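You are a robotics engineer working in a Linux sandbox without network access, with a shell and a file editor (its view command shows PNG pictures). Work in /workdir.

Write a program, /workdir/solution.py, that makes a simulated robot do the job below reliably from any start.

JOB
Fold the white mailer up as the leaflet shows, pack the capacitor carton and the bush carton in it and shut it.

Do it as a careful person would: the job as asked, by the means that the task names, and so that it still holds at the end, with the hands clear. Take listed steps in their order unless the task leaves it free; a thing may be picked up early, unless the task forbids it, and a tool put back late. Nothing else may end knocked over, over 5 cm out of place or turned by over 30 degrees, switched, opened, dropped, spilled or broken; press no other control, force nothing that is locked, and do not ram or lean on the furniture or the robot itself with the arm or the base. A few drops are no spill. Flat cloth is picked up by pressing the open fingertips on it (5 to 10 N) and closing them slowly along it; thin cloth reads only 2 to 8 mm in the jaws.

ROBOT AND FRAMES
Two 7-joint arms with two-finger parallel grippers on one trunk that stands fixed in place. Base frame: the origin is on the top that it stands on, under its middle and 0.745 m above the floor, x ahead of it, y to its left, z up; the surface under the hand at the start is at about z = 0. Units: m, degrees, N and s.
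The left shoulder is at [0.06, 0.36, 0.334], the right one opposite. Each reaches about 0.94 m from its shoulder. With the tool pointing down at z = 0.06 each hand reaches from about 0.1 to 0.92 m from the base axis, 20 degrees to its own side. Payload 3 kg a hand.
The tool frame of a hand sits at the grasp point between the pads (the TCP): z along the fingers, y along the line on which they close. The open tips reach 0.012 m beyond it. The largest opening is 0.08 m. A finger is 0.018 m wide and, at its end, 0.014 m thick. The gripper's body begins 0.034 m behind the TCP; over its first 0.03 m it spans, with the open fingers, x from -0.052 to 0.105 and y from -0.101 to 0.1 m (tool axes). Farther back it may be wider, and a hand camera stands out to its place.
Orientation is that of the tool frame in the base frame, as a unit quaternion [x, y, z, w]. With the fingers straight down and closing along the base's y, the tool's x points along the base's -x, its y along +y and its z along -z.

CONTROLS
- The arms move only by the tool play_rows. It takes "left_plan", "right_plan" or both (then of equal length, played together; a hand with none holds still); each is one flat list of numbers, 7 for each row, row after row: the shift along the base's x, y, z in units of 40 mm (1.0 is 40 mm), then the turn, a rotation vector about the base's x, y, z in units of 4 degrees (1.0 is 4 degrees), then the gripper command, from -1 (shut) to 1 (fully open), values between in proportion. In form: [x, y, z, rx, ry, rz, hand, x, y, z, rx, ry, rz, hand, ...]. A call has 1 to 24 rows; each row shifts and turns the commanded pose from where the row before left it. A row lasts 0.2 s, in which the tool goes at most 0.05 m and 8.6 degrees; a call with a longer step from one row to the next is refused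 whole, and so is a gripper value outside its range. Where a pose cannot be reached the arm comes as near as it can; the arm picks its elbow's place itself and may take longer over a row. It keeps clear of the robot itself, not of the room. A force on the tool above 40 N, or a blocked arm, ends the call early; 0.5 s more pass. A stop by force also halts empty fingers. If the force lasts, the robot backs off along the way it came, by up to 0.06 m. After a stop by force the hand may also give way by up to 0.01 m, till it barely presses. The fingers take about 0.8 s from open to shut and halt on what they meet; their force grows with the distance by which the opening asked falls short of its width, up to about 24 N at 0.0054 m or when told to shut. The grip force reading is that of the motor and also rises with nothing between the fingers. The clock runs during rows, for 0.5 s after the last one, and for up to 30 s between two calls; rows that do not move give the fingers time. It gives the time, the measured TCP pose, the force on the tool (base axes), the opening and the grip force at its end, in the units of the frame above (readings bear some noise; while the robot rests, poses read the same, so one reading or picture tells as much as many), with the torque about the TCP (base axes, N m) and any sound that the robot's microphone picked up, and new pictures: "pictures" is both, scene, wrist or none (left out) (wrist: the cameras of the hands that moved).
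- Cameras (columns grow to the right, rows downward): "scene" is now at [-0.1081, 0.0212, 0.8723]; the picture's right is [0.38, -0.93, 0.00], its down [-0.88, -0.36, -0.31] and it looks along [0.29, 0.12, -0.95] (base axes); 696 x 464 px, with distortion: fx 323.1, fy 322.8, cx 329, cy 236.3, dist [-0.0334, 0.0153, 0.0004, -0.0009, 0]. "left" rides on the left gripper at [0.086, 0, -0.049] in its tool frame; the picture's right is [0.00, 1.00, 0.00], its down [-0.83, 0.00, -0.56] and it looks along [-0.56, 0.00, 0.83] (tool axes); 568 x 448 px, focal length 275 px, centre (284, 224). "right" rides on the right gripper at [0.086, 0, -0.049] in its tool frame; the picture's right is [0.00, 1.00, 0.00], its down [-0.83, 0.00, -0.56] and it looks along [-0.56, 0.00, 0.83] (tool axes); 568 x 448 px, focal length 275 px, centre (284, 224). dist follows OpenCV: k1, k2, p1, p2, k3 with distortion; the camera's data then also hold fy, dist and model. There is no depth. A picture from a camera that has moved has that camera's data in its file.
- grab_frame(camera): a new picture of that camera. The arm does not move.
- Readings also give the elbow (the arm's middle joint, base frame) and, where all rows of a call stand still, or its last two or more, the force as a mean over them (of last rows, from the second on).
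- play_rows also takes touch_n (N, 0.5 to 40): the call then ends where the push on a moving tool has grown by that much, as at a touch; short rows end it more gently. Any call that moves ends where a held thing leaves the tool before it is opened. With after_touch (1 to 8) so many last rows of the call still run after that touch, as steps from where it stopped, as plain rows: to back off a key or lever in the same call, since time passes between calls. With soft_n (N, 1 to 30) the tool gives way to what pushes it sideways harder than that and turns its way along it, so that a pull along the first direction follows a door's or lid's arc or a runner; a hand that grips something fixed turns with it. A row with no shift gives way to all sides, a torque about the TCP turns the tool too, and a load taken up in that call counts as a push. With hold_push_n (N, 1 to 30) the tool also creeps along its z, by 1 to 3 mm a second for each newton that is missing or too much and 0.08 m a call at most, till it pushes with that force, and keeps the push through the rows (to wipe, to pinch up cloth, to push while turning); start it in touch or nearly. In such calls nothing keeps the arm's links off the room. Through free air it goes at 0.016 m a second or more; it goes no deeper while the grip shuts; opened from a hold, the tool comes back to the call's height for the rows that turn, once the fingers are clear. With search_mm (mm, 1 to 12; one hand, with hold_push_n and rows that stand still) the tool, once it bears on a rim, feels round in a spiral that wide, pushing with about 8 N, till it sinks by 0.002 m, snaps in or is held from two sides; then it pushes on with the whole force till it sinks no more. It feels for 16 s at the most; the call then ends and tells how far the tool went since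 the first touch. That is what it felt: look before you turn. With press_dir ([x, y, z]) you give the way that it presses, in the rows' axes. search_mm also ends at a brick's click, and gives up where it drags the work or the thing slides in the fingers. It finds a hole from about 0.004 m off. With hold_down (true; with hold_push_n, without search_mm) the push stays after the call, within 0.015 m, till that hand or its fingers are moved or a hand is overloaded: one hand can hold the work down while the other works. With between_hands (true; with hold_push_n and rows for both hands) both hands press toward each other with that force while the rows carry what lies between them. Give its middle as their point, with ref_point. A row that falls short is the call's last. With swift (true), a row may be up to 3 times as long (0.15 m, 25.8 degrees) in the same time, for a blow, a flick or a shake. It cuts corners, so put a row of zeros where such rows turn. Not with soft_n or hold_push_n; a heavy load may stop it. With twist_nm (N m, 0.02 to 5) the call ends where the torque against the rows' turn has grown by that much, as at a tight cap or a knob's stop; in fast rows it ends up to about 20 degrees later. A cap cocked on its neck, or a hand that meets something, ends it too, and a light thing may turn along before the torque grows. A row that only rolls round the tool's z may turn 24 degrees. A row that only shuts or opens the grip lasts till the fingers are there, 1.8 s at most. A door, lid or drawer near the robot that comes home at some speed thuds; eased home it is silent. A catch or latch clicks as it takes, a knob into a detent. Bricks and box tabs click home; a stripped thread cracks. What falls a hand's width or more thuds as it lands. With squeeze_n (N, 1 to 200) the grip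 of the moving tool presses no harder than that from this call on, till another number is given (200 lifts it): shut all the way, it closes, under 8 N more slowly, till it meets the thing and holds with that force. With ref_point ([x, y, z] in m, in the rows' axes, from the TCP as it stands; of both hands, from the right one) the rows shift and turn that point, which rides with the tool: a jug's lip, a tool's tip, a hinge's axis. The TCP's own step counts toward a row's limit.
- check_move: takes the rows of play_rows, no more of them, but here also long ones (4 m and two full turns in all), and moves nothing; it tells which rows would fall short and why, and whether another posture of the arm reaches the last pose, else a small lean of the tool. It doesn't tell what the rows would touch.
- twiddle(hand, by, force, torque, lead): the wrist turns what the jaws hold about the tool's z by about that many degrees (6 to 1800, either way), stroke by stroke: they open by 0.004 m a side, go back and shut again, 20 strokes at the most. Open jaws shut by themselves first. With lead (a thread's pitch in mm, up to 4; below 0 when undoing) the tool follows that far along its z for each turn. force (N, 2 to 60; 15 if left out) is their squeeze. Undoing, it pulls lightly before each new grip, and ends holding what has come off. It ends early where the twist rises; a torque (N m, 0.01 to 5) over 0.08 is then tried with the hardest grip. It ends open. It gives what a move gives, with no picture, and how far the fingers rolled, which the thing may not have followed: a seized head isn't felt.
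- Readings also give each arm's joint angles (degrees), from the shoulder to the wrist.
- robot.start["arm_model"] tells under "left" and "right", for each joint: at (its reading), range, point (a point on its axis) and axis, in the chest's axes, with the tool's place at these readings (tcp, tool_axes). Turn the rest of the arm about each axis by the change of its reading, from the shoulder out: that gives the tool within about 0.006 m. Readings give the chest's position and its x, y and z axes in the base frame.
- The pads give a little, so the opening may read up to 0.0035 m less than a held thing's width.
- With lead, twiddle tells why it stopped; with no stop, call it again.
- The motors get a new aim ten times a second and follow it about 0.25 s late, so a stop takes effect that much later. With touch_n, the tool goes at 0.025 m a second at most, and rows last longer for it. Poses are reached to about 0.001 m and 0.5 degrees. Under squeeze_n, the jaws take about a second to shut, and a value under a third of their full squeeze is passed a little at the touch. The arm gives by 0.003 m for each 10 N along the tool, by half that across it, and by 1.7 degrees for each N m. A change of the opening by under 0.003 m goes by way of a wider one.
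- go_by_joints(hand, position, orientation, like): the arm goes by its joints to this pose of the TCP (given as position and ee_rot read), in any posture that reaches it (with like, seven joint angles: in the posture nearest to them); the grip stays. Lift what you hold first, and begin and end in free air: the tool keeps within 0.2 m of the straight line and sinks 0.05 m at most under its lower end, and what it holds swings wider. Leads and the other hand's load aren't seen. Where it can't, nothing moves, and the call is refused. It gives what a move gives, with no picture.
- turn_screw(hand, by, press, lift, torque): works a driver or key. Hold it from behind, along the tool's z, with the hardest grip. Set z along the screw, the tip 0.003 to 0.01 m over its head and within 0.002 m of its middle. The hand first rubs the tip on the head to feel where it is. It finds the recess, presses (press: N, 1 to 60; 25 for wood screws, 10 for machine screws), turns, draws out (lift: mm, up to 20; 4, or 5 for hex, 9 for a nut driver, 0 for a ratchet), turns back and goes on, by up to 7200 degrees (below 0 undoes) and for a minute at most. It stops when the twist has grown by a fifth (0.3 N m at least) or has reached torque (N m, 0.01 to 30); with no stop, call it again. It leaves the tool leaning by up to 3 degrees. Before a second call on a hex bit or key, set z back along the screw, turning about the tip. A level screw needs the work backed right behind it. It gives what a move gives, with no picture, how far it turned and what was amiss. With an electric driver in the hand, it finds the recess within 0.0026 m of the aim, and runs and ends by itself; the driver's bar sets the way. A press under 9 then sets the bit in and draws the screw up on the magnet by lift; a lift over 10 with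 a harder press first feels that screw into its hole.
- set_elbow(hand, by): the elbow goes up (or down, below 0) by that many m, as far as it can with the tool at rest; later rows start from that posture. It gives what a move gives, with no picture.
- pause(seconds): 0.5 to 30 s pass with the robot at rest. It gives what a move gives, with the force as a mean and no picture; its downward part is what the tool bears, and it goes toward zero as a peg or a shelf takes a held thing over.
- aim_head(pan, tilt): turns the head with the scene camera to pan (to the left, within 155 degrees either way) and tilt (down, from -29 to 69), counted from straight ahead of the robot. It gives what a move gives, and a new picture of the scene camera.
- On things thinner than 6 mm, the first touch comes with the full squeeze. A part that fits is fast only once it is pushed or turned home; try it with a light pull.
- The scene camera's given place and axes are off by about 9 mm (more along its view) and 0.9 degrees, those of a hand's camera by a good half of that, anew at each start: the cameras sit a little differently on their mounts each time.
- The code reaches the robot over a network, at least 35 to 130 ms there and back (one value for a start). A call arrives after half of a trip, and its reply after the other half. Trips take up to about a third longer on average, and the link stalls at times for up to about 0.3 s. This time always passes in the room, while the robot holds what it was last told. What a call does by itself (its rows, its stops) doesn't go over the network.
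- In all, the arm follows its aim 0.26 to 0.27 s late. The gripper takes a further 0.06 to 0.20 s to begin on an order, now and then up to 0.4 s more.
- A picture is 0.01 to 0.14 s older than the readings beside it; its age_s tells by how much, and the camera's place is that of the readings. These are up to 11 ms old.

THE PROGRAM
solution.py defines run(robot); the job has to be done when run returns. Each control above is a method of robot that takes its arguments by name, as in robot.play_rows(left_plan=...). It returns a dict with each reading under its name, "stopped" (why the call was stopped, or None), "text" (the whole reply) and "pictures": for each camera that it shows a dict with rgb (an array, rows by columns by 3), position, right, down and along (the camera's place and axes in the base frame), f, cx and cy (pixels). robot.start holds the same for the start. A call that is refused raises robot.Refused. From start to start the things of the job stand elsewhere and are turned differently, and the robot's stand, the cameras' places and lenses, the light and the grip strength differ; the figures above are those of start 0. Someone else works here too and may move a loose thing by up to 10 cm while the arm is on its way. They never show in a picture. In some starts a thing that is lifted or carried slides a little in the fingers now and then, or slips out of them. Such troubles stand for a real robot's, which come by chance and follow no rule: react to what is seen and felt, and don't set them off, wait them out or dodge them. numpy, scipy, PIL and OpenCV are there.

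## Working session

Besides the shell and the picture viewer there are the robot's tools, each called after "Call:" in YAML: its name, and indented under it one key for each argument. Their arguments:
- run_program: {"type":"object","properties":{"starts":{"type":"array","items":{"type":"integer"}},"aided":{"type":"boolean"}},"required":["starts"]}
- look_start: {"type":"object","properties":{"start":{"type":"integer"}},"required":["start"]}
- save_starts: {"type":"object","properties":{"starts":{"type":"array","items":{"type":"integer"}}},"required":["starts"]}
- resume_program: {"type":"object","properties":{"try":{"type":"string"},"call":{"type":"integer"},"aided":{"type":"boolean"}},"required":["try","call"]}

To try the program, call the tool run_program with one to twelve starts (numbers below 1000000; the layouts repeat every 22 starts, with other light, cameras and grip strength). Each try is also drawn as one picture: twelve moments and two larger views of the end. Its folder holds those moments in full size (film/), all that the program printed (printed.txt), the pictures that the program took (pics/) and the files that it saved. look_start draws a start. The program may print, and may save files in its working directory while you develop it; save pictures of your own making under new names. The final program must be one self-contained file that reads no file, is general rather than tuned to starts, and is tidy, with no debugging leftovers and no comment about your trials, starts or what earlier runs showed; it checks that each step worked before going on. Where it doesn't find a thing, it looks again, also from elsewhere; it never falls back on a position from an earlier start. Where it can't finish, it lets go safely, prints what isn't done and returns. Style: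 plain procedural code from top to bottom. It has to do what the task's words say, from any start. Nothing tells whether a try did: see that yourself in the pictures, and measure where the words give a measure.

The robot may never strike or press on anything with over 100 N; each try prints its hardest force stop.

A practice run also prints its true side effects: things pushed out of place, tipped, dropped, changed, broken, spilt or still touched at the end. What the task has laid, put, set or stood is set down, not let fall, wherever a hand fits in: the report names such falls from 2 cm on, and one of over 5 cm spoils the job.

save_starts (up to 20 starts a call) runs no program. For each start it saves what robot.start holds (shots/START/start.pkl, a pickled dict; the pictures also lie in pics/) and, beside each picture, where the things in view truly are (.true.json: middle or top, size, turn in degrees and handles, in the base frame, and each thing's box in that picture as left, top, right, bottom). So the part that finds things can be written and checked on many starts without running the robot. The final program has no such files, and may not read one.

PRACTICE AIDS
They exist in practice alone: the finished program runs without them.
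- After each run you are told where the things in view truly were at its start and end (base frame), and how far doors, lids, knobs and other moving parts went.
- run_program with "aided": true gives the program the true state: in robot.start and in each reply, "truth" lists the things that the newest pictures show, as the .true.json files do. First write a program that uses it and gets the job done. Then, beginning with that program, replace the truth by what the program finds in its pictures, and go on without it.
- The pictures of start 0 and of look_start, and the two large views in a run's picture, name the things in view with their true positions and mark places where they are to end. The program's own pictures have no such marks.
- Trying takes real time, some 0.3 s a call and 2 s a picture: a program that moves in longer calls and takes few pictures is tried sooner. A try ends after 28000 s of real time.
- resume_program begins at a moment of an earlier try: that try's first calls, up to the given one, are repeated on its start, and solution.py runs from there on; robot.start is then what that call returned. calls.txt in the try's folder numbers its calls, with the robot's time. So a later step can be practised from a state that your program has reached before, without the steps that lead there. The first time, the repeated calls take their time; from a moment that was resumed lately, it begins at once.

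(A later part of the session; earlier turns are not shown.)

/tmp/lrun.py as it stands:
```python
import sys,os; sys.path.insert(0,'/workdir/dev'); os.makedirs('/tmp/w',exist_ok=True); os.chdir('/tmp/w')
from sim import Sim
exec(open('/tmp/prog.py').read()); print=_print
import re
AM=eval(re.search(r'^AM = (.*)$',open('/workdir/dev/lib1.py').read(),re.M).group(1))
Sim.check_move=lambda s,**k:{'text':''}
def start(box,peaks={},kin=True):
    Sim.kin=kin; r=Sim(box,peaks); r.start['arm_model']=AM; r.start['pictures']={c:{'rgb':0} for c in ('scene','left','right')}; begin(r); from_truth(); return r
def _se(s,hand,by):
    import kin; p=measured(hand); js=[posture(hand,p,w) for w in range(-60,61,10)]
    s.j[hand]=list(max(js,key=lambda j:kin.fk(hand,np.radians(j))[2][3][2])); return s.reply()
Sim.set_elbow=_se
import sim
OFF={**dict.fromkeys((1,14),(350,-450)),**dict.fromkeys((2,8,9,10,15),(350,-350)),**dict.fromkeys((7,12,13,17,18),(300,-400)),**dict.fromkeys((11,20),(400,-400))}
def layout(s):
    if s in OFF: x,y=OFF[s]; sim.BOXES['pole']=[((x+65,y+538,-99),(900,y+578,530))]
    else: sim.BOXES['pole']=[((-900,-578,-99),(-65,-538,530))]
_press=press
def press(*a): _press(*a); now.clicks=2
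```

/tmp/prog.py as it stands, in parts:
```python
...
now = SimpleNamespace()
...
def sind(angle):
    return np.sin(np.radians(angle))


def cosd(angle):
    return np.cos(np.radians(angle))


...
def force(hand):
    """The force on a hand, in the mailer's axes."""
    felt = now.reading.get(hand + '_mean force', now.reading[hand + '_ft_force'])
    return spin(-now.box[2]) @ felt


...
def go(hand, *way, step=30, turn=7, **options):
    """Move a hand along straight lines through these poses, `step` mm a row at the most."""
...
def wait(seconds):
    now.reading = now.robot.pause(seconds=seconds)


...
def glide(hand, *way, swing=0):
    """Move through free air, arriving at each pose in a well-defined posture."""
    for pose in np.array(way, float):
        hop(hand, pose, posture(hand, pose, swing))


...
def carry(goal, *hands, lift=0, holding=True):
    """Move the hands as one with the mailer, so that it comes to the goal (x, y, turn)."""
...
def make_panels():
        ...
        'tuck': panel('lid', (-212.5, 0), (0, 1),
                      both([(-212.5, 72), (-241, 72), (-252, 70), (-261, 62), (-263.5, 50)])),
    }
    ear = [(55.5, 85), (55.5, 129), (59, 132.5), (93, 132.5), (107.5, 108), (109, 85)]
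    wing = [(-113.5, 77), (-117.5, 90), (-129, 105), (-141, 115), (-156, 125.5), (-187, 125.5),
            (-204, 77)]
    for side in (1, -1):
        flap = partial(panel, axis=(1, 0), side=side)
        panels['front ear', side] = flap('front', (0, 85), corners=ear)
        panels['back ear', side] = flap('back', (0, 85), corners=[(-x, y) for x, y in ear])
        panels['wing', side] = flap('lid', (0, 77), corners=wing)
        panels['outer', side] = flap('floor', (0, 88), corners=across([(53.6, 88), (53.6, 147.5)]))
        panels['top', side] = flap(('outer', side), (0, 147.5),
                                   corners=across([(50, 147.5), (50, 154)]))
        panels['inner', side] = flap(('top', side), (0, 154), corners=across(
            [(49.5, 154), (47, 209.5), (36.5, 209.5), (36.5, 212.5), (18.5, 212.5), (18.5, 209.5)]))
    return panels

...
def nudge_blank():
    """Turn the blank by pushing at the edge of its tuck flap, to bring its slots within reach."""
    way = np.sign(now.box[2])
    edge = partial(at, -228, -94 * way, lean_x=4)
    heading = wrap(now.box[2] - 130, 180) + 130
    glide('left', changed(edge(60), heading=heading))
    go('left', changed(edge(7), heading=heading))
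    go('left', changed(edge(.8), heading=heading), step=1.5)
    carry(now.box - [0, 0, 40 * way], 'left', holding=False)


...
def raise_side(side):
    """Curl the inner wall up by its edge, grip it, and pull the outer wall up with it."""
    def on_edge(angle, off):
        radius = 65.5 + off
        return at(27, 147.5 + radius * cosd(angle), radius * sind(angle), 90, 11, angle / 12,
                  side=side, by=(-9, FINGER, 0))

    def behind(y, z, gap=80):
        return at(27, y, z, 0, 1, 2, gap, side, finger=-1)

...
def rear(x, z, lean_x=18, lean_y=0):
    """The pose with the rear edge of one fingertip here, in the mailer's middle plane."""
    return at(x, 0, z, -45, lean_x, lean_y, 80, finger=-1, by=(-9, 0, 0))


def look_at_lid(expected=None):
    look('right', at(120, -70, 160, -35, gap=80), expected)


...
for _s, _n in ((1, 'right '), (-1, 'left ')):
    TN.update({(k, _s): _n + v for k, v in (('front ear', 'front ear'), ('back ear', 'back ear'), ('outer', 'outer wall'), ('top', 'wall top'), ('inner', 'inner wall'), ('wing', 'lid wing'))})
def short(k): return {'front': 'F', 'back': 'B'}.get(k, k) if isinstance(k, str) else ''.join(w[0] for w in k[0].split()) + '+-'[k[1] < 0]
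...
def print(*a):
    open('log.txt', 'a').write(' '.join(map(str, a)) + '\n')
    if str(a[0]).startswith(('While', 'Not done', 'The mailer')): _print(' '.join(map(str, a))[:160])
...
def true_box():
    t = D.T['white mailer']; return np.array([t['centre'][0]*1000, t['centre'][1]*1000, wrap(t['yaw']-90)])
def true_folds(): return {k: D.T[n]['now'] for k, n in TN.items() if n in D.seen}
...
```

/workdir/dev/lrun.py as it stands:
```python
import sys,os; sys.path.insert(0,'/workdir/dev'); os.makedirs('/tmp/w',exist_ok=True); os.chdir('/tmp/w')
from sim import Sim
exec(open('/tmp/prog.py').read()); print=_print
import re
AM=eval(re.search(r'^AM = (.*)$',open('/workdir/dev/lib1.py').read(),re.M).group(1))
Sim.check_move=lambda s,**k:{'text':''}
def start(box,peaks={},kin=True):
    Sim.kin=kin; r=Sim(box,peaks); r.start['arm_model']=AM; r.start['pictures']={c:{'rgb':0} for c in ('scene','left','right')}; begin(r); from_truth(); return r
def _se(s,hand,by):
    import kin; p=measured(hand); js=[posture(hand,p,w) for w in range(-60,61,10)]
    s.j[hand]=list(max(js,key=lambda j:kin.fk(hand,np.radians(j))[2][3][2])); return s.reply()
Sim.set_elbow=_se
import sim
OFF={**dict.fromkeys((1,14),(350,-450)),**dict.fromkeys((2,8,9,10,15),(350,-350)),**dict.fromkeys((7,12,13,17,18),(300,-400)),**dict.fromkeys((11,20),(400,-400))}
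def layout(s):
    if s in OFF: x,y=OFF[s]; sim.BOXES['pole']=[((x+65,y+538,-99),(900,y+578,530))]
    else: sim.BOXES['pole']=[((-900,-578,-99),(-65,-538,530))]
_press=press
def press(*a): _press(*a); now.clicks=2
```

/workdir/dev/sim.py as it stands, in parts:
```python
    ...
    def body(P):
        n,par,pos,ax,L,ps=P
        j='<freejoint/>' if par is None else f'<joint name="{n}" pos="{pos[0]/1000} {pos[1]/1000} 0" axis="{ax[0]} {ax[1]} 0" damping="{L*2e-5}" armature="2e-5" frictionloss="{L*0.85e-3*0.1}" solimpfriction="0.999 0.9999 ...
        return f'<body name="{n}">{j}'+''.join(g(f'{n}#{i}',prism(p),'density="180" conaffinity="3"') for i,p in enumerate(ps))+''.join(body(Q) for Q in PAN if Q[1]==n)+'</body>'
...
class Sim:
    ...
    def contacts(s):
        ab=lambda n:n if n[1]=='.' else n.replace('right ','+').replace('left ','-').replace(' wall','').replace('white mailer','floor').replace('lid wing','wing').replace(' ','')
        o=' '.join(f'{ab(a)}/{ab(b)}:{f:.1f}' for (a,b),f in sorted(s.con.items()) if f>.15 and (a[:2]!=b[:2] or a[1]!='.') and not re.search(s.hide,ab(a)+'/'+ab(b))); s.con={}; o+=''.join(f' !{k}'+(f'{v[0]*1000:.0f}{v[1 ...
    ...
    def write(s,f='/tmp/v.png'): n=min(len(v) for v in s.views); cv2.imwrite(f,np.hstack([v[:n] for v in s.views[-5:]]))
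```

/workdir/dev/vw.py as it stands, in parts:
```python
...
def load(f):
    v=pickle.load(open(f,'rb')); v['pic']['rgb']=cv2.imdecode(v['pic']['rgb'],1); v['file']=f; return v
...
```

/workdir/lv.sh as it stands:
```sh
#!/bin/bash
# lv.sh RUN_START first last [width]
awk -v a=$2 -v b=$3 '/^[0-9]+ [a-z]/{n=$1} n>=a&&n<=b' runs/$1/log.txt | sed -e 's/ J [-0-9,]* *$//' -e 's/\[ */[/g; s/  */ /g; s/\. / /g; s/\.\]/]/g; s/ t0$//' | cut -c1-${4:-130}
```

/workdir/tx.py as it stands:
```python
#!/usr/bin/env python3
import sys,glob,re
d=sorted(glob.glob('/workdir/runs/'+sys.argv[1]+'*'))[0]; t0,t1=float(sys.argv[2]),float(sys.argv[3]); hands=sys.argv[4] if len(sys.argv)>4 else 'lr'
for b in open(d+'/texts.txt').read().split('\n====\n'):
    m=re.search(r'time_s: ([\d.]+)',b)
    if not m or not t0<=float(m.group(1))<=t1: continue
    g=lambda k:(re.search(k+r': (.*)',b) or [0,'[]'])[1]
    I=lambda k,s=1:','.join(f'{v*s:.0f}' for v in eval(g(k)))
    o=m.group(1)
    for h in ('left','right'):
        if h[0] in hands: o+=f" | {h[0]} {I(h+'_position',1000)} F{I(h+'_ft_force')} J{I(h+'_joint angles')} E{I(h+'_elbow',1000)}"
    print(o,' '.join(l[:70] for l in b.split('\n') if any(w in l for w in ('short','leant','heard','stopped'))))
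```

```bash
cd /workdir && echo == 2; ./lv.sh 127_start2 12 13 150 | grep -v "TROUBLE l" | sed 's/ @.*//' | awk '!/press/ || (n++%3==2)' | head -48; echo; ./lv.sh 127_start7 13 13 | sed 's/ @.*//' | head -12
```

```text
== 2
12 raising the right wall t 552.5 box [198.3 31.4 16 ]
 held l 55,66,25 F 2,-1,6 w2 lid=3 be-=79
 v38r m0.86 e[-0.6 -0.9 0.1] p1
 push r 13,-219,3 F -1,-9,2 w0
 lifted r 13,-177,58 F 1,-2,2 w0 t-=12 i-=61 w-=-1
 curl r 27,-155,51 F 1,4,-0 w3 o-=12
 pulled r 27,-86,108 F 1,-1,-4 w3 fe-=89 be-=89 o-=86 t-=-2 i-=13
 v39r m0.79 e[-2.5 1.8 -0.1] p2 o-=44/43 i-=31/31 tilt2
13 rolling the right wall in t 604.9 box [196.5 33.8 15.9]
 held l 55,66,25 F -2,3,10 w2 fe-=81 o-=43 t-=1 i-=31
 v40r m0.83 e[-2.4 3.4 0.1] p1
 over r -2,-91,59 F -0,1,3 w58 fe-=90 o-=90 t-=14 i-=88
 rolled r -3,-76,56 F 0,1,2 w35 t-=11 i-=101
 astride r -1,-73,27 F 0,3,0 w45 o-=88 t-=-9 i-=138
 press 11.6 38.6 r 0,-79,20 F 3,2,24 w39
 press 10.7 37.9 r 0,-82,20 F 3,9,25 w38
 press 11.7 38.2 r 0,-80,20 F 0,0,25 w38
 press 9.5 37.8 r 1,-82,20 F 2,9,27 w38 t-=-3
 press 11.6 38.2 r 1,-79,20 F 0,0,24 w38
 press 9.4 37.7 r 1,-82,20 F 0,7,27 w38 t-=-4
 press 10.6 38.3 r 1,-80,20 F -1,-1,27 w38
 press 9.8 37.9 r 1,-81,20 F -1,4,26 w38 t-=-4
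 press 11.1 38.4 r 1,-80,20 F -2,-1,25 w38
 press 9.4 37.6 r 2,-83,20 F -1,10,24 w38
 press 11.0 38.3 r 2,-79,20 F -2,-2,25 w38
 press 9.7 37.6 r 2,-82,20 F -2,6,25 w38 t-=-4
While rolling the right wall in: the tabs did not click
 TROUBLE r 7,-82,77 F 11,22,-19 w47
13 rolling the right wall in t 738.8 box [196.6 34.4 16.1]
 v41l m0.84 e[-1.1 1 0 ] p5
 hop refused left [235 120 69 108 3 5 50] [124 -10 -86 173 -34 8 1] it found no way there; nothing moved
 !! ["left hand out of reach, approached as far as the arm can: row 2 (row 2: the arm would meet the robot's body; short by 0.005 m and 0.0 degrees)"]
While rolling the right wall in: out of reach
 TROUBLE r 69,-222,220 F 0,-0,1 w80
13 rolling the right wall in t 756.5 box [200.9 40 18 ]
 v42l m0.84 e[-1.1 0.9 0.1] p1
 hop refused left [235 120 69 108 3 5 50] [124 -10 -86 173 -34 8 1] it found no way there; nothing moved
 !! ["left hand out of reach, approached as far as the arm can: row 2 (row 2: the arm would meet the robot's body; short by 0.004 m and 0.0 degrees)"]
While rolling the right wall in: out of reach
 TROUBLE r 69,-222,220 F 0,-1,0 w80
13 rolling the right wall in t 774.5 box [200.9 39.9 18.1]
 v43l m0.84 e[-0.9 1 0 ] p1
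 hop refused left [235 120 69 108 3 5 50] [124 -10 -86 173 -34 8 0] it found no way there; nothing moved
 !! ["left hand out of reach, approached as far as the arm can: row 3 (row 3: the arm would meet the robot's body; short by 0.005 m and 0.0 degrees)"]
While rolling the right wall in: out of reach
 TROUBLE r 68,-223,220 F 0,-1,-0 w80
Not done: rolling the right wall in, packing the capacitor carton, packing the bush carton, folding the right wing, folding the left wing, folding the

13 rolling the right wall in t 615.0 box [197.6 32.6 16.4]
 held l 55,67,24 F 0,1,6 w2 fe-=81 o-=42 t-=1 i-=37
 v40r m0.78 e[-0.5 -0.8 -0.1] p1
 over r -2,-93,57 F 0,-1,2 w59 fe-=89 o-=87 t-=11 i-=95
 rolled r -2,-76,56 F -1,-0,2 w35 o-=90 i-=104
 astride r -2,-73,27 F 0,1,1 w36 t-=10 i-=134
 press 13.0 26.3 r -2,-82,16 F -3,0,13 w26 t-=82 i-=84
 press 10.0 26.2 r -2,-81,16 F -3,-3,22 w26
 press 8.9 26.2 r -2,-81,16 F -5,-7,27 w26 be-=90
 !! ['heard: click, click']
 press 13.0 9.7 r -1,-85,17 F -2,-2,10 w10 i-=100
 press 10.0 9.8 r -1,-85,16 F -2,-4,19 w10
```

```bash
cd /workdir && python3 - <<'E'
import re
for run,t0,t1 in (('127_start2',614,640),('127_start7',626,642)):
  for b in open(f'runs/{run}/texts.txt').read().split('\n====\n'):
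    m=re.search(r'time_s: ([\d.]+)',b)
    if m and t0<=float(m.group(1))<=t1:
        g=lambda k:(re.search('right_'+k+r': (.*)',b) or [0,''])[1]
        print(m.group(1),g('position'),g('ft_force'),g('wrist_torque'),g('width'),g('finger_force'))
  print()
E
ls runs/127_start2/film; for s in 2 7 27 38 43 6 25; do ./lv.sh 127_start$s 10 13 | grep -B3 astride | sed 's/ @.*//; s/ F [-0-9,]*//' | grep -v "^--" | sed 's/^ v.*e\[/[/; s/ over . [-0-9,]*//; s/ rolled . [-0-9,]*//; s/ astride . [-0-9,]*//' | tr '\n' '|'; echo; done
```

```text
617.9 [0.2215, -0.0557, 0.0712] [-0.2, 0.6, 3.0] [0.08, 0.0, 0.02] 0.0579 0.1
619.5 [0.2151, -0.0392, 0.0684] [0.0, 0.6, 1.8] [0.06, -0.03, 0.05] 0.0347 0.1
621.9 [0.2155, -0.0362, 0.0389] [-0.6, 2.9, 0.1] [-0.48, -0.11, 0.03] 0.0453 40.3
624.9 [0.2195, -0.044, 0.0348] [-1.2, 20.0, -0.1] [-0.99, -0.11, 0.15] 0.0392 40.7
626.6 [0.2195, -0.044, 0.0348] [-1.6, 20.3, 0.1] [-0.96, -0.1, 0.16] 0.0391 41.0
629.2 [0.2191, -0.0421, 0.0326] [0.3, 6.6, 21.8] [-1.24, 0.37, 0.32] 0.0386 38.5
630.8 [0.2191, -0.0418, 0.0325] [0.0, 3.5, 26.8] [-1.26, 0.07, 0.16] 0.0386 37.9
632.2 [0.2188, -0.0409, 0.0326] [1.7, 2.1, 25.9] [-1.28, 0.19, 0.31] 0.0386 38.3
634.0 [0.2193, -0.0432, 0.0342] [-0.3, 17.5, -0.2] [-1.09, -0.1, 0.01] 0.0388 40.3
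636.4 [0.2195, -0.0432, 0.0324] [-1.1, 10.3, 18.9] [-1.07, 0.03, 0.12] 0.0384 37.2
638.0 [0.2195, -0.0431, 0.0322] [-1.2, 6.4, 27.5] [-1.08, 0.11, 0.22] 0.0379 36.9
639.3 [0.2195, -0.0432, 0.032] [1.6, 10.1, 24.1] [-1.07, 0.11, 0.18] 0.0379 35.7

628.2 [0.2225, -0.0599, 0.0695] [0.6, -1.0, 1.9] [0.05, 0.01, -0.02] 0.059 0.2
630.0 [0.2165, -0.0413, 0.068] [-0.5, -0.4, 1.7] [0.07, 0.01, -0.03] 0.035 0.0
632.4 [0.2159, -0.0384, 0.0389] [-0.2, 1.1, 1.4] [0.03, 0.05, -0.01] 0.0361 0.1
635.3 [0.2201, -0.0499, 0.0343] [0.7, 3.6, -0.1] [0.01, -0.03, -0.02] 0.0106 9.6
637.1 [0.219, -0.0506, 0.0343] [0.8, 0.7, 0.8] [-0.01, 0.02, 0.0] 0.0266 0.8
639.7 [0.2182, -0.047, 0.0286] [-3.1, -1.2, 13.7] [-0.04, 0.05, 0.03] 0.0263 0.2
641.5 [0.2181, -0.0464, 0.0285] [-1.8, -3.3, 22.9] [0.04, 0.24, 0.03] 0.0262 0.2

00_0s.png
01_23s.png
02_45s.png
03_81s.png
04_118s.png
05_186s.png
06_233s.png
07_346s.png
08_484s.png
09_631s.png
10_702s.png
11_793s.png
 w58 fe+=90 be+=90 o+=90 t+=14 i+=93 o-=1| w36 be+=88 o+=86 t+=10 i+=111| propped l -2,76,56 w35 B=82 t+=8 i+=107| w37 be+=89 o+=90 i+=134|[-2.4 3.4 0.1] p1| w58 fe-=90 o-=90 t-=14 i-=88| w35 t-=11 i-=101| w45 o-=88 t-=-9 i-=138|
 w58 fe+=90 be+=90 o+=90 t+=14 i+=86 o-=1| w35 be+=88 o+=88 t+=10 i+=105| propped l -2,75,55 w36 B=84 t+=8 i+=107| w34 o+=90 i+=135|[-0.5 -0.8 -0.1] p1| w59 fe-=89 o-=87 t-=11 i-=95| w35 o-=90 i-=104| w36 t-=10 i-=134|
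 w58 fe+=89 be+=89 o+=89 t+=12 i+=90| w35 i+=104| propped l -2,76,55 w35 B=82 o+=86 t+=8 i+=108| w34 o+=90 i+=135|[-1.2 2.2 -0.4] p1| w58 fe-=90 o-=90 t-=14 i-=88| w36 o-=89 t-=10 i-=104| w36 o-=90 i-=134|
 w58 fe+=90 be+=90 o+=90 t+=14 i+=85| w35 t+=11 i+=103| propped l -3,77,55 w35 B=83 o+=88 t+=8 i+=107| w36 o+=90 i+=134|[-0.6 0.5 -0.2] p0| w58 fe-=89 o-=85 t-=13 i-=94| w35 o-=88 t-=11 i-=104| w36 i-=133|
 w59 fe+=90 be+=90 o+=90 t+=13 i+=87| w35 i+=104| propped l -2,76,56 w35 B=82 lid=0 o+=87 t+=8 i+=107| w36 o+=90 i+=134|[-1.4 1.8 -0.9] p1| w58 fe-=90 o-=90 t-=15 i-=88| w35 t-=12 i-=102| w34 i-=133|
 w58 fe+=89 be+=89 o+=89 t+=12 i+=89| w35 i+=104| propped l -2,76,56 w35 B=82 o+=86 t+=8 i+=108| w37 o+=90 i+=134|[-1.2 3.5 -1 ] p3 tilt2| w58 fe-=90 o-=90 t-=14 i-=94| w36 o-=88 t-=11 i-=107| w36 o-=90 i-=133|
 w58 fe+=90 be+=90 o+=90 t+=15 i+=87 o-=1| w35 be+=88 o+=88 t+=12 i+=103| propped l -3,76,56 w35 B=82 lid=0 t+=9| w35 be+=90 o+=90 i+=133|[-1.8 3.3 0 ] p2| w58 fe-=90 o-=90 t-=14 i-=86| w36 t-=10 i-=102| w35 i-=134|
```

```bash
cd /workdir && python3 - <<'E'
import pickle,glob,numpy as np
for r in (2,6,25,7,38):
  o=[]
  for f in sorted(glob.glob(f'runs/127_start{r}/v*.pkl')):
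    d=pickle.load(open(f,'rb'))
    if any(w in d['step'] for w in ('t ears','t wall')) and 'front' not in d['step']:
        T=d['truth']; m=T['white mailer']; h='right' if 'left' in d['step'] else 'left'
        o.append(f"{d['step'][:3]} t{m['tilt']:.0f} z{m['centre'][2]*1000:.0f} F{T['front wall']['now']:.0f} fz{T['front wall']['centre'][2]*1000:.0f} bz{T['back wall']['centre'][2]*1000:.0f} {d['reading'][h+'_ft_force'][2]:.0f}N")
  print(r,' | '.join(o[3:7]),'\n   ',' | '.join(o[7:]))
E
echo == 38; ./lv.sh 127_start38 19 21 170 | grep -v "TROUBLE l"; ./lv.sh 127_start27 21 21
```

```text
2 rai t0 z2 F86 fz31 bz28 5N | rai t2 z4 F86 fz33 bz29 6N | rol t2 z5 F86 fz34 bz29 1N | rol t0 z2 F85 fz32 bz32 -1N 
    fol t0 z2 F85 fz31 bz31 0N | fol t0 z2 F86 fz31 bz31 6N | fol t0 z2 F86 fz31 bz31 6N | rai t0 z2 F86 fz31 bz31 7N | rai t2 z4 F86 fz33 bz34 8N | rol t1 z3 F86 fz33 bz33 10N | rol t0 z2 F85 fz31 bz31 -1N | rol t0 z2 F85 fz31 bz31 1N | rol t0 z2 F85 fz31 bz31 0N
6 rai t0 z2 F86 fz31 bz28 12N | rai t1 z3 F86 fz32 bz29 7N | rol t0 z2 F85 fz31 bz28 7N | rol t0 z2 F85 fz31 bz31 0N 
    fol t0 z2 F85 fz31 bz31 -0N | fol t0 z2 F86 fz31 bz31 6N | fol t0 z2 F86 fz31 bz31 8N | rai t0 z2 F86 fz31 bz31 4N | rai t2 z5 F86 fz34 bz35 7N | rol t2 z5 F86 fz34 bz34 7N | rol t0 z2 F86 fz31 bz31 1N | rol t0 z2 F86 fz31 bz31 1N
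25 rai t0 z2 F86 fz31 bz28 11N | rai t2 z4 F86 fz33 bz31 5N | rol t1 z3 F86 fz33 bz30 3N | rol t0 z2 F85 fz31 bz31 3N 
    fol t0 z2 F85 fz31 bz31 0N | fol t0 z2 F86 fz31 bz31 6N | fol t0 z2 F86 fz31 bz31 7N | rai t0 z2 F86 fz31 bz31 6N | rai t2 z4 F86 fz33 bz34 6N | rol t1 z3 F86 fz32 bz33 7N | rol t0 z2 F86 fz31 bz31 1N
7 rai t0 z2 F86 fz31 bz28 8N | rai t2 z5 F86 fz34 bz31 5N | rol t1 z4 F86 fz33 bz30 0N | rol t0 z2 F85 fz31 bz31 0N 
    fol t0 z2 F85 fz31 bz31 -0N | fol t0 z2 F86 fz31 bz31 5N | fol t0 z2 F86 fz31 bz31 5N | rai t0 z2 F86 fz31 bz31 5N | rai t0 z2 F86 fz31 bz31 -0N | rol t0 z2 F86 fz31 bz31 6N | rol t0 z2 F86 fz31 bz31 0N
38 rai t0 z2 F86 fz31 bz28 3N | rai t2 z4 F86 fz33 bz29 6N | rol t1 z3 F86 fz32 bz30 2N | rol t0 z2 F85 fz31 bz31 5N 
    fol t0 z2 F85 fz31 bz31 0N | fol t0 z2 F86 fz31 bz31 6N | fol t0 z2 F86 fz31 bz31 9N | rai t0 z2 F86 fz31 bz31 8N | rai t0 z2 F86 fz31 bz31 1N | rol t0 z2 F86 fz31 bz31 4N | rol t0 z2 F86 fz31 bz31 1N
== 38
19 drawing the mailer near t 980.1 box [235.1 -34.4 -11.7]
 v65r m0.83 e[-0.1 0.7 -0.1] p1
 drawn r 38,-85,45 F -0,1,0 w10 tuck=57 i-=94 @172,0,0
20 creasing the lid t 999.2 box [170 0 0]
 v66r m0.80 e[0.4 0.6 -0.6] p1
 lid 30 r -31,-35,164 F -2,0,2 w80 B=91 lid=23 tuck=81 t-=85 @172,-1,0
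 creased r 30,-34,82 F 0,1,2 w80 lid=80 tuck=58 @168,0,0
 v67r m0.79 e[1.1 1 -0.7] p5 lid=47/49
21 shutting the lid t 1029.3 box [167.1 0 -0.7]
 v68r m0.76 e[0.9 0.9 -0.6] p1
 on r 26,-34,113 F 1,-1,1 w80 lid=57 @160,0,0
 foot r 26,-35,114 F 1,1,0 w80 tuck=64 @103,0,-1
 !! ['stopped in row 13 (right hand): the force on the tool passed its limit at 41 N (the readings are from after the stop); the commanded pose is now the measured one']
While shutting the lid: stopped in row 13 (right hand): the force on the tool passed its limit at 41 N (the readings are from after the stop); the commanded pose is now t
 TROUBLE r 25,-33,88 F 2,0,2 w80 @103,1,0
21 shutting the lid t 1047.2 box [107 0.6 -0.6]
 v69r m0.77 e[0.7 0.5 0.2] p4
 on r 28,-35,114 F 2,-0,2 w80 lid=55 tuck=70 @103,0,-1
 foot r 27,-35,114 F -0,-0,1 w80 tuck=65 @103,0,-1
 tucked r 27,-33,79 F 10,2,8 w80 F=88 lid=68 tuck=89 @102,0,0
 pressed r 48,-20,68 F -3,-1,12 w80 lid=86 tuck=36 @117,-2,5
 v70r m0.74 e[0.4 0.2 -0.6] p13 lid=95/53 tuck=83/46 w-=77/99
The mailer is folded, packed and shut.
21 shutting the lid t 1021.0 box [167 3.2 -0.5]
 v70r m0.75 e[0.7 1.4 -0.5] p1 t+=87/78
 on r 27,-34,114 F -0,0,-0 w80 lid=55 @160,2,0
 foot r 27,-34,114 F 1,-0,2 w80 tuck=67 @103,2,-1
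 tucked r 24,-35,77 F 3,1,4 w80 lid=69 tuck=100 @103,2,0
 pressed r 48,-21,66 F -1,0,1 w80 lid=90 tuck=89 @114,5,6
 v71r m0.79 e[0.2 0.5 -0.4] p8 lid=89/90 t+=87/78
The mailer is folded, packed and shut.
```

```bash
cd /workdir && ls /tmp/L*.pk /tmp/N*.pk /tmp/*.py | tr '\n' ' '; grep -l "crease_lid\|shut()" /tmp/*.py; for s in 6 43; do ./lv.sh 127_start$s 21 21 | tail -6; done; ./tx.py 127_start38 1036 1044 r
```

```text
/tmp/L10.pk /tmp/L11.pk /tmp/L6.pk /tmp/L7.pk /tmp/L8.pk /tmp/L9.pk /tmp/N10.pk /tmp/N11.pk /tmp/N6.pk /tmp/N7.pk /tmp/N8.pk /tmp/N9.pk /tmp/aa.py /tmp/c.py /tmp/c1.py /tmp/c2.py /tmp/e1.py /tmp/e2.py /tmp/e3.py /tmp/e3b.py /tmp/e4.py /tmp/e5.py /tmp/e6.py /tmp/e7.py /tmp/e8.py /tmp/e9.py /tmp/f.py /tmp/g.py /tmp/k.py /tmp/k2.py /tmp/k9.py /tmp/loc.py /tmp/lrun.py /tmp/m.py /tmp/o1.py /tmp/p.py /tmp/pk.py /tmp/prog.py /tmp/q.py /tmp/r1.py /tmp/sh.py /tmp/t.py /tmp/t2.py /tmp/tail.py /tmp/u.py /tmp/v.py /tmp/w1.py /tmp/w2.py /tmp/w2p.py /tmp/w3.py /tmp/x.py /tmp/loc.py
/tmp/prog.py
 on r 27,-34,113 F 0,-1,0 w80 lid=56 @159,0,0
 foot r 28,-35,114 F 0,0,2 w80 tuck=66 @103,-1,0
 tucked r 24,-35,76 F 3,-0,2 w80 lid=70 tuck=100 @103,-1,0
 pressed r 48,-21,64 F -1,-0,2 w80 lid=91 tuck=88 @116,1,6
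 v79r m0.53 e[1.3 -1.1 -0.1] p9 lid=81/91
The mailer is folded, packed and shut.
 on r 27,-35,113 F -0,-0,-0 w80 lid=56 @158,2,0
 foot r 27,-35,114 F 1,1,1 w80 tuck=67 @103,2,0
 tucked r 24,-35,77 F 5,1,2 w80 lid=70 tuck=100 @103,2,0
 pressed r 48,-21,66 F -0,-0,1 w80 lid=89 tuck=90 @115,6,6
 v76r m0.74 e[0.2 1.3 -0.1] p8 lid=89/89
The mailer is folded, packed and shut.
1036.0 | r 197,-34,125 F1,-1,1 J74,-4,-11,158,27,36,-95 E89,-305,655 
1037.8 | r 137,-35,126 F1,1,0 J78,-7,-6,163,31,33,-89 E74,-324,655 
1041.0 | r 136,-33,99 F2,0,2 J79,-1,-6,162,46,29,-102 E83,-286,654 stopped in row 13 (right hand): the force on the tool passed its limit
1042.4 | r 136,-33,99 F2,-1,3 J79,-2,-6,162,46,29,-102 E81,-289,650 
1043.2 | r 136,-33,99 F2,0,3 J79,-2,-6,162,46,29,-102 E81,-289,650 
```

```bash
cd /workdir && cat > /tmp/s1.py <<'E'
exec(open('/tmp/lrun.py').read())
def trial(a,P):
    mu,tk,lid,tuck,ex=a
    R={'front wall':85,'back wall':91,'lid':lid,'tuck flap':tuck}
    for n in ('right ','left '): R.update({n+'front ear':92,n+'back ear':92,n+'outer wall':89,n+'wall top':88,n+'inner wall':90,n+'lid wing':99})
    r=start((167,0,0),kin=False,peaks={k:v/.56+10 for k,v in R.items()}); now.latched=set()
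    ix={j.name:i for i,j in enumerate(r.J)}
    for i in range(r.m.ngeom):
        n=r.m.geom(i).name
        if '.tip' in n: r.m.geom_friction[i,0]=mu
        if ' ear' in n: r.m.geom_contype[i]=r.m.geom_conaffinity[i]=0
        if n=='table': r.m.geom_friction[i,0]=.37
    for k in R:
        if 'wall' in k: r.My[ix[k]]*=20
    r.m.body_mass[r.m.body('white mailer').id]+=.08
    r.My[ix['tuck flap']]*=tk
    wait(1); look_at_lid(); out=[]
    glide('right', rear(42, 175)); r.hide='tip./tuck|inner|walltop/.wing'; r.contacts()
    way=P()
    go('right',*way[:2],step=5); carry(np.array([107.,0,0]),'right'); now.box=np.array([107.,0,0]); now.box[0]=true_box()[0]+4+ex
    for pose in P()[1:]:
        go('right',pose,step=4); f=true_folds()
        out.append(f"{f['lid']:.0f}/{f['tuck']:.0f}/{np.linalg.norm(force('right')):.0f}({-52.5+101*sind(f['lid'])+51*sind(f['lid']+f['tuck']):.0f},{60.5+101*cosd(f['lid'])+51*cosd(f['lid']+f['tuck']):.0f})")
    c=[x for x in r.contacts().split() if not re.search(r':[0-1]\.\d$',x) and x[0]!='!' and 'foot' not in x]
    return f'{a} '.replace(', ',',')+f'{true_box()[0]:.0f} '+' '.join(out)+' '+' '.join(c)
CASES=[(.4,1,47,58,0),(1,1,47,58,0),(1,1.3,50,55,1),(.4,1.3,50,55,1),(.7,.8,43,60,-4),(1.3,1,44,50,0)]
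def old(): return [rear(45,125),rear(47,106),rear(42,92),rear(41,80),rear(43,70,20,-4)]
def new(): return [rear(45,125),rear(47,106),rear(37,92),rear(36,80),rear(39,70,20,-4)]
from multiprocessing import Pool
for n_ in sys.argv[1:]:
    print(n_); print('\n'.join(Pool(2).starmap(trial,[(cc,eval(n_)) for cc in CASES])))
E
python3 /tmp/s1.py old new
```

```text
old
(0.4,1,47,58,0) 110 58/60/0(78,91) 66/61/1(80,72) 72/62/1(81,57) 77/62/1(80,46) 
(1,1,47,58,0) 107 56/64/0(76,91) 62/87/4(63,64) 71/87/8(62,47) 75/84/11(63,38) front/tuckflap:5.8
(1,1.3,50,55,1) 106 59/57/0(80,90) 66/67/3(77,68) 73/75/4(71,46) 78/73/5(71,38) 
(0.4,1.3,50,55,1) 158 59/55/0(81,91) 68/55/1(84,70) 75/55/1(84,54) 80/55/1(83,41) 
(0.7,0.8,43,60,-4) 106 55/74/2(70,87) 60/99/3(53,64) 67/108/4(45,50) 73/108/3(43,40) 
(1.3,1,44,50,0) 107 56/65/1(75,91) 61/86/4(64,66) 68/88/9(62,51) 74/86/11(62,41) R.tip+/lid:2.8 front/tuckflap:2.3
new
(0.4,1,47,58,0) 106 58/60/0(78,91) 66/61/1(80,71) 72/62/1(80,56) 77/62/1(80,46) 
(1,1,47,58,0) 108 56/64/0(76,91) 64/94/4(58,57) 76/96/4(53,35) 78/97/6(51,31) 
(1,1.3,50,55,1) 107 59/57/0(80,90) 69/73/4(73,56) 78/73/8(71,37) 80/73/10(70,33) front/tuckflap:2.1
(0.4,1.3,50,55,1) 154 59/55/0(81,91) 69/55/1(84,68) 76/55/1(84,52) 80/55/1(83,41) 
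(0.7,0.8,43,60,-4) 107 55/74/2(70,87) 59/109/4(44,62) 70/114/5(39,45) 75/113/4(38,36) 
(1.3,1,44,50,0) 108 56/65/1(75,91) 66/88/5(62,56) 71/88/15(61,45) 76/82/18(64,37) front/tuckflap:4.6
```

```bash
cd /workdir && python3 - <<'E'
s=open('/tmp/s1.py').read()
s=s.replace("from multi","""def T(lid,tuck,d=37,lx=18,ly=0):
    return rear(-56.5+101*sind(lid)+d*sind(lid+tuck)-1.5*cosd(lid+tuck),60.5+101*cosd(lid)+d*cosd(lid+tuck)+1.5*sind(lid+tuck),lx,ly)
def n2(d=37): return [T(47,58,d),T(54,66,d),T(56,85,d),T(57,105,d),T(60,112,d),rear(39,66,20,-4)]
def n3(): return n2(43)
def n4(): return n2(31)
from multi""").replace("CASES=[(.4,1,47,58,0),","CASES=[(.4,1,47,58,0),(.6,1,47,58,0),").replace("(.4,1.3,50,55,1)","(.6,1.3,50,55,1)")
open('/tmp/s1.py','w').write(s)
E
python3 /tmp/s1.py n2 n3 n4
```

```text
n2
(0.4,1,47,58,0) 106 56/64/0(75,92) 62/66/1(77,76) 66/73/2(73,64) 68/82/2(66,54) 77/72/3(72,40) R.tip+/lid:2.0
(0.6,1,47,58,0) 107 56/64/0(75,92) 61/66/1(77,78) 64/84/3(65,62) 67/88/7(62,54) 78/75/10(70,37) R.tip+/lid:5.9
(1,1,47,58,0) 109 56/64/0(75,92) 60/72/1(73,77) 67/86/5(63,55) 72/85/15(64,46) 83/70/19(71,28) R.tip+/lid:12.6 front/tuckflap:2.5
(1,1.3,50,55,1) 107 59/60/0(79,87) 64/60/1(80,77) 66/80/3(68,60) 68/86/6(63,52) 77/75/10(69,38) R.tip+/lid:9.0
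(0.6,1.3,50,55,1) 106 59/60/0(79,88) 64/60/1(81,77) 68/66/2(78,64) 70/74/3(72,53) 77/67/2(76,41) 
(0.7,0.8,43,60,-4) 107 54/69/0(72,93) 59/78/1(69,76) 60/100/2(53,62) 64/106/4(47,55) 77/101/6(48,33) R.tip+/lid:4.7
(1.3,1,44,50,0) 107 57/57/0(79,95) 60/77/3(70,73) 62/99/4(53,60) 65/107/4(46,53) 76/102/9(48,34) R.tip+/lid:10.2
n3
(0.4,1,47,58,0) 106 56/64/0(75,92) 63/67/1(76,73) 68/70/1(75,60) 73/76/2(70,47) 76/71/2(73,41) 
(0.6,1,47,58,0) 107 56/64/0(75,92) 63/67/1(77,74) 68/79/2(69,56) 72/83/8(65,46) 77/75/9(70,38) R.tip+/lid:5.5
(1,1,47,58,0) 108 56/64/0(75,92) 63/66/2(77,74) 70/83/5(66,50) 75/81/17(65,40) 81/72/17(70,30) R.tip+/lid:12.0 front/tuckflap:2.3
(1,1.3,50,55,1) 109 59/60/0(79,87) 64/60/1(80,75) 72/74/4(72,51) 79/73/11(71,36) 84/62/12(77,29) R.tip+/lid:6.4
(0.6,1.3,50,55,1) 106 59/60/0(79,88) 65/61/1(80,74) 70/65/2(79,60) 74/70/3(74,47) 77/64/2(78,43) 
(0.7,0.8,43,60,-4) 107 54/68/0(72,93) 62/71/1(74,73) 66/90/6(60,56) 70/91/17(59,48) 76/84/19(64,38) R.tip+/lid:14.3 front/tuckflap:3.1
(1.3,1,44,50,0) 111 57/57/0(79,94) 64/71/5(74,70) 79/74/14(70,34) 83/71/28(70,27) 87/64/31(73,21) R.tip+/lid:19.6 front/tuckflap:5.9
n4
(0.4,1,47,58,0) 106 56/63/0(76,93) 62/64/1(78,78) 66/68/2(76,66) 69/77/2(70,55) 76/74/4(71,40) R.tip+/lid:2.6
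(0.6,1,47,58,0) 106 56/64/0(75,92) 61/65/1(77,80) 63/83/3(66,65) 65/89/4(61,57) 76/80/10(67,39) R.tip+/lid:7.1
(1,1,47,58,0) 107 56/64/0(75,92) 60/70/2(74,79) 61/92/3(59,64) 64/99/4(53,56) 77/93/5(54,32) R.tip+/lid:5.5
(1,1.3,50,55,1) 107 59/59/0(79,88) 63/59/1(81,79) 66/76/3(71,62) 70/82/4(67,50) 77/77/9(69,38) R.tip+/lid:7.0
(0.6,1.3,50,55,1) 106 59/58/0(79,89) 63/58/1(81,79) 67/60/1(81,68) 70/69/3(76,56) 78/68/2(75,40) 
(0.7,0.8,43,60,-4) 106 54/69/0(72,92) 58/81/2(67,75) 61/102/3(51,62) 64/110/4(44,54) 74/109/6(42,37) R.tip+/lid:5.7
(1.3,1,44,50,0) 108 57/57/0(78,96) 60/76/3(71,75) 64/94/5(57,57) 72/96/4(54,42) 80/92/11(54,27) R.tip+/lid:9.0 R.tip-/front:2.7
```

```bash
cd /workdir && python3 - <<'E'
s=open('/tmp/s1.py').read()
s=s.replace("from multi","""def n5(d=27): return [T(now.fold['lid']-1,now.fold['tuck'],d),T(52,72,d),T(53,90,d),T(55,108,d),T(61,112,d),rear(39,70,20,-4)]
if os.environ.get('C'): CASES=eval(os.environ['C'])
from multi""")
open('/tmp/s1.py','w').write(s)
E
C="[(.4,1,36,62,0),(.6,1,36,62,0),(1,1,36,62,0),(.6,1.3,38,60,0),(1,1.3,38,60,0),(.6,1,30,62,0),(.6,1.3,30,62,0),(.4,1.3,36,75,0),(.6,1.3,36,75,0),(1,1.3,47,75,0)]" python3 /tmp/s1.py n5
```

```text
n5
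(0.4,1,36,62,0) 106 52/70/0(70,95) 54/84/2(63,82) 57/101/4(51,68) 63/105/4(48,57) 70/105/5(47,44) R.tip+/lid:4.0
(0.6,1,36,62,0) 106 52/71/0(70,95) 53/87/2(61,81) 56/104/4(49,68) 62/108/4(46,57) 70/107/6(45,44) R.tip+/lid:5.4
(1,1,36,62,0) 106 52/70/0(70,95) 54/85/2(63,82) 57/102/4(51,68) 63/105/4(48,57) 70/105/5(46,44) R.tip+/lid:3.1
(0.6,1.3,38,60,0) 107 54/66/0(73,95) 56/82/3(66,79) 60/99/5(53,63) 67/102/5(51,50) 75/101/5(48,36) 
(1,1.3,38,60,0) 107 54/66/0(73,95) 56/82/3(65,78) 61/99/5(53,62) 68/101/5(51,49) 75/101/5(48,35) 
(0.6,1,30,62,0) 106 50/74/1(67,96) 52/89/2(59,84) 54/104/3(48,72) 60/108/4(46,61) 70/106/6(46,45) R.tip+/lid:5.4
(0.6,1.3,30,62,0) 106 51/72/1(69,96) 53/87/3(61,82) 56/103/5(49,69) 62/107/5(46,58) 69/106/7(46,45) R.tip+/lid:6.3
(0.4,1.3,36,75,0) 106 46/81/0(61,99) 49/88/1(59,89) 51/102/2(49,79) 57/104/3(49,68) 70/103/4(49,44) R.tip+/lid:3.2
(0.6,1.3,36,75,0) 106 46/81/0(61,99) 49/88/1(59,89) 51/102/2(49,79) 56/104/3(49,69) 70/101/4(50,44) R.tip+/lid:3.7
(1,1.3,47,75,0) 106 55/81/0(66,83) 56/81/1(66,79) 60/92/2(59,67) 63/94/7(57,59) 72/96/3(54,42) R.tip+/lid:3.5 front/tuckflap:3.0
```

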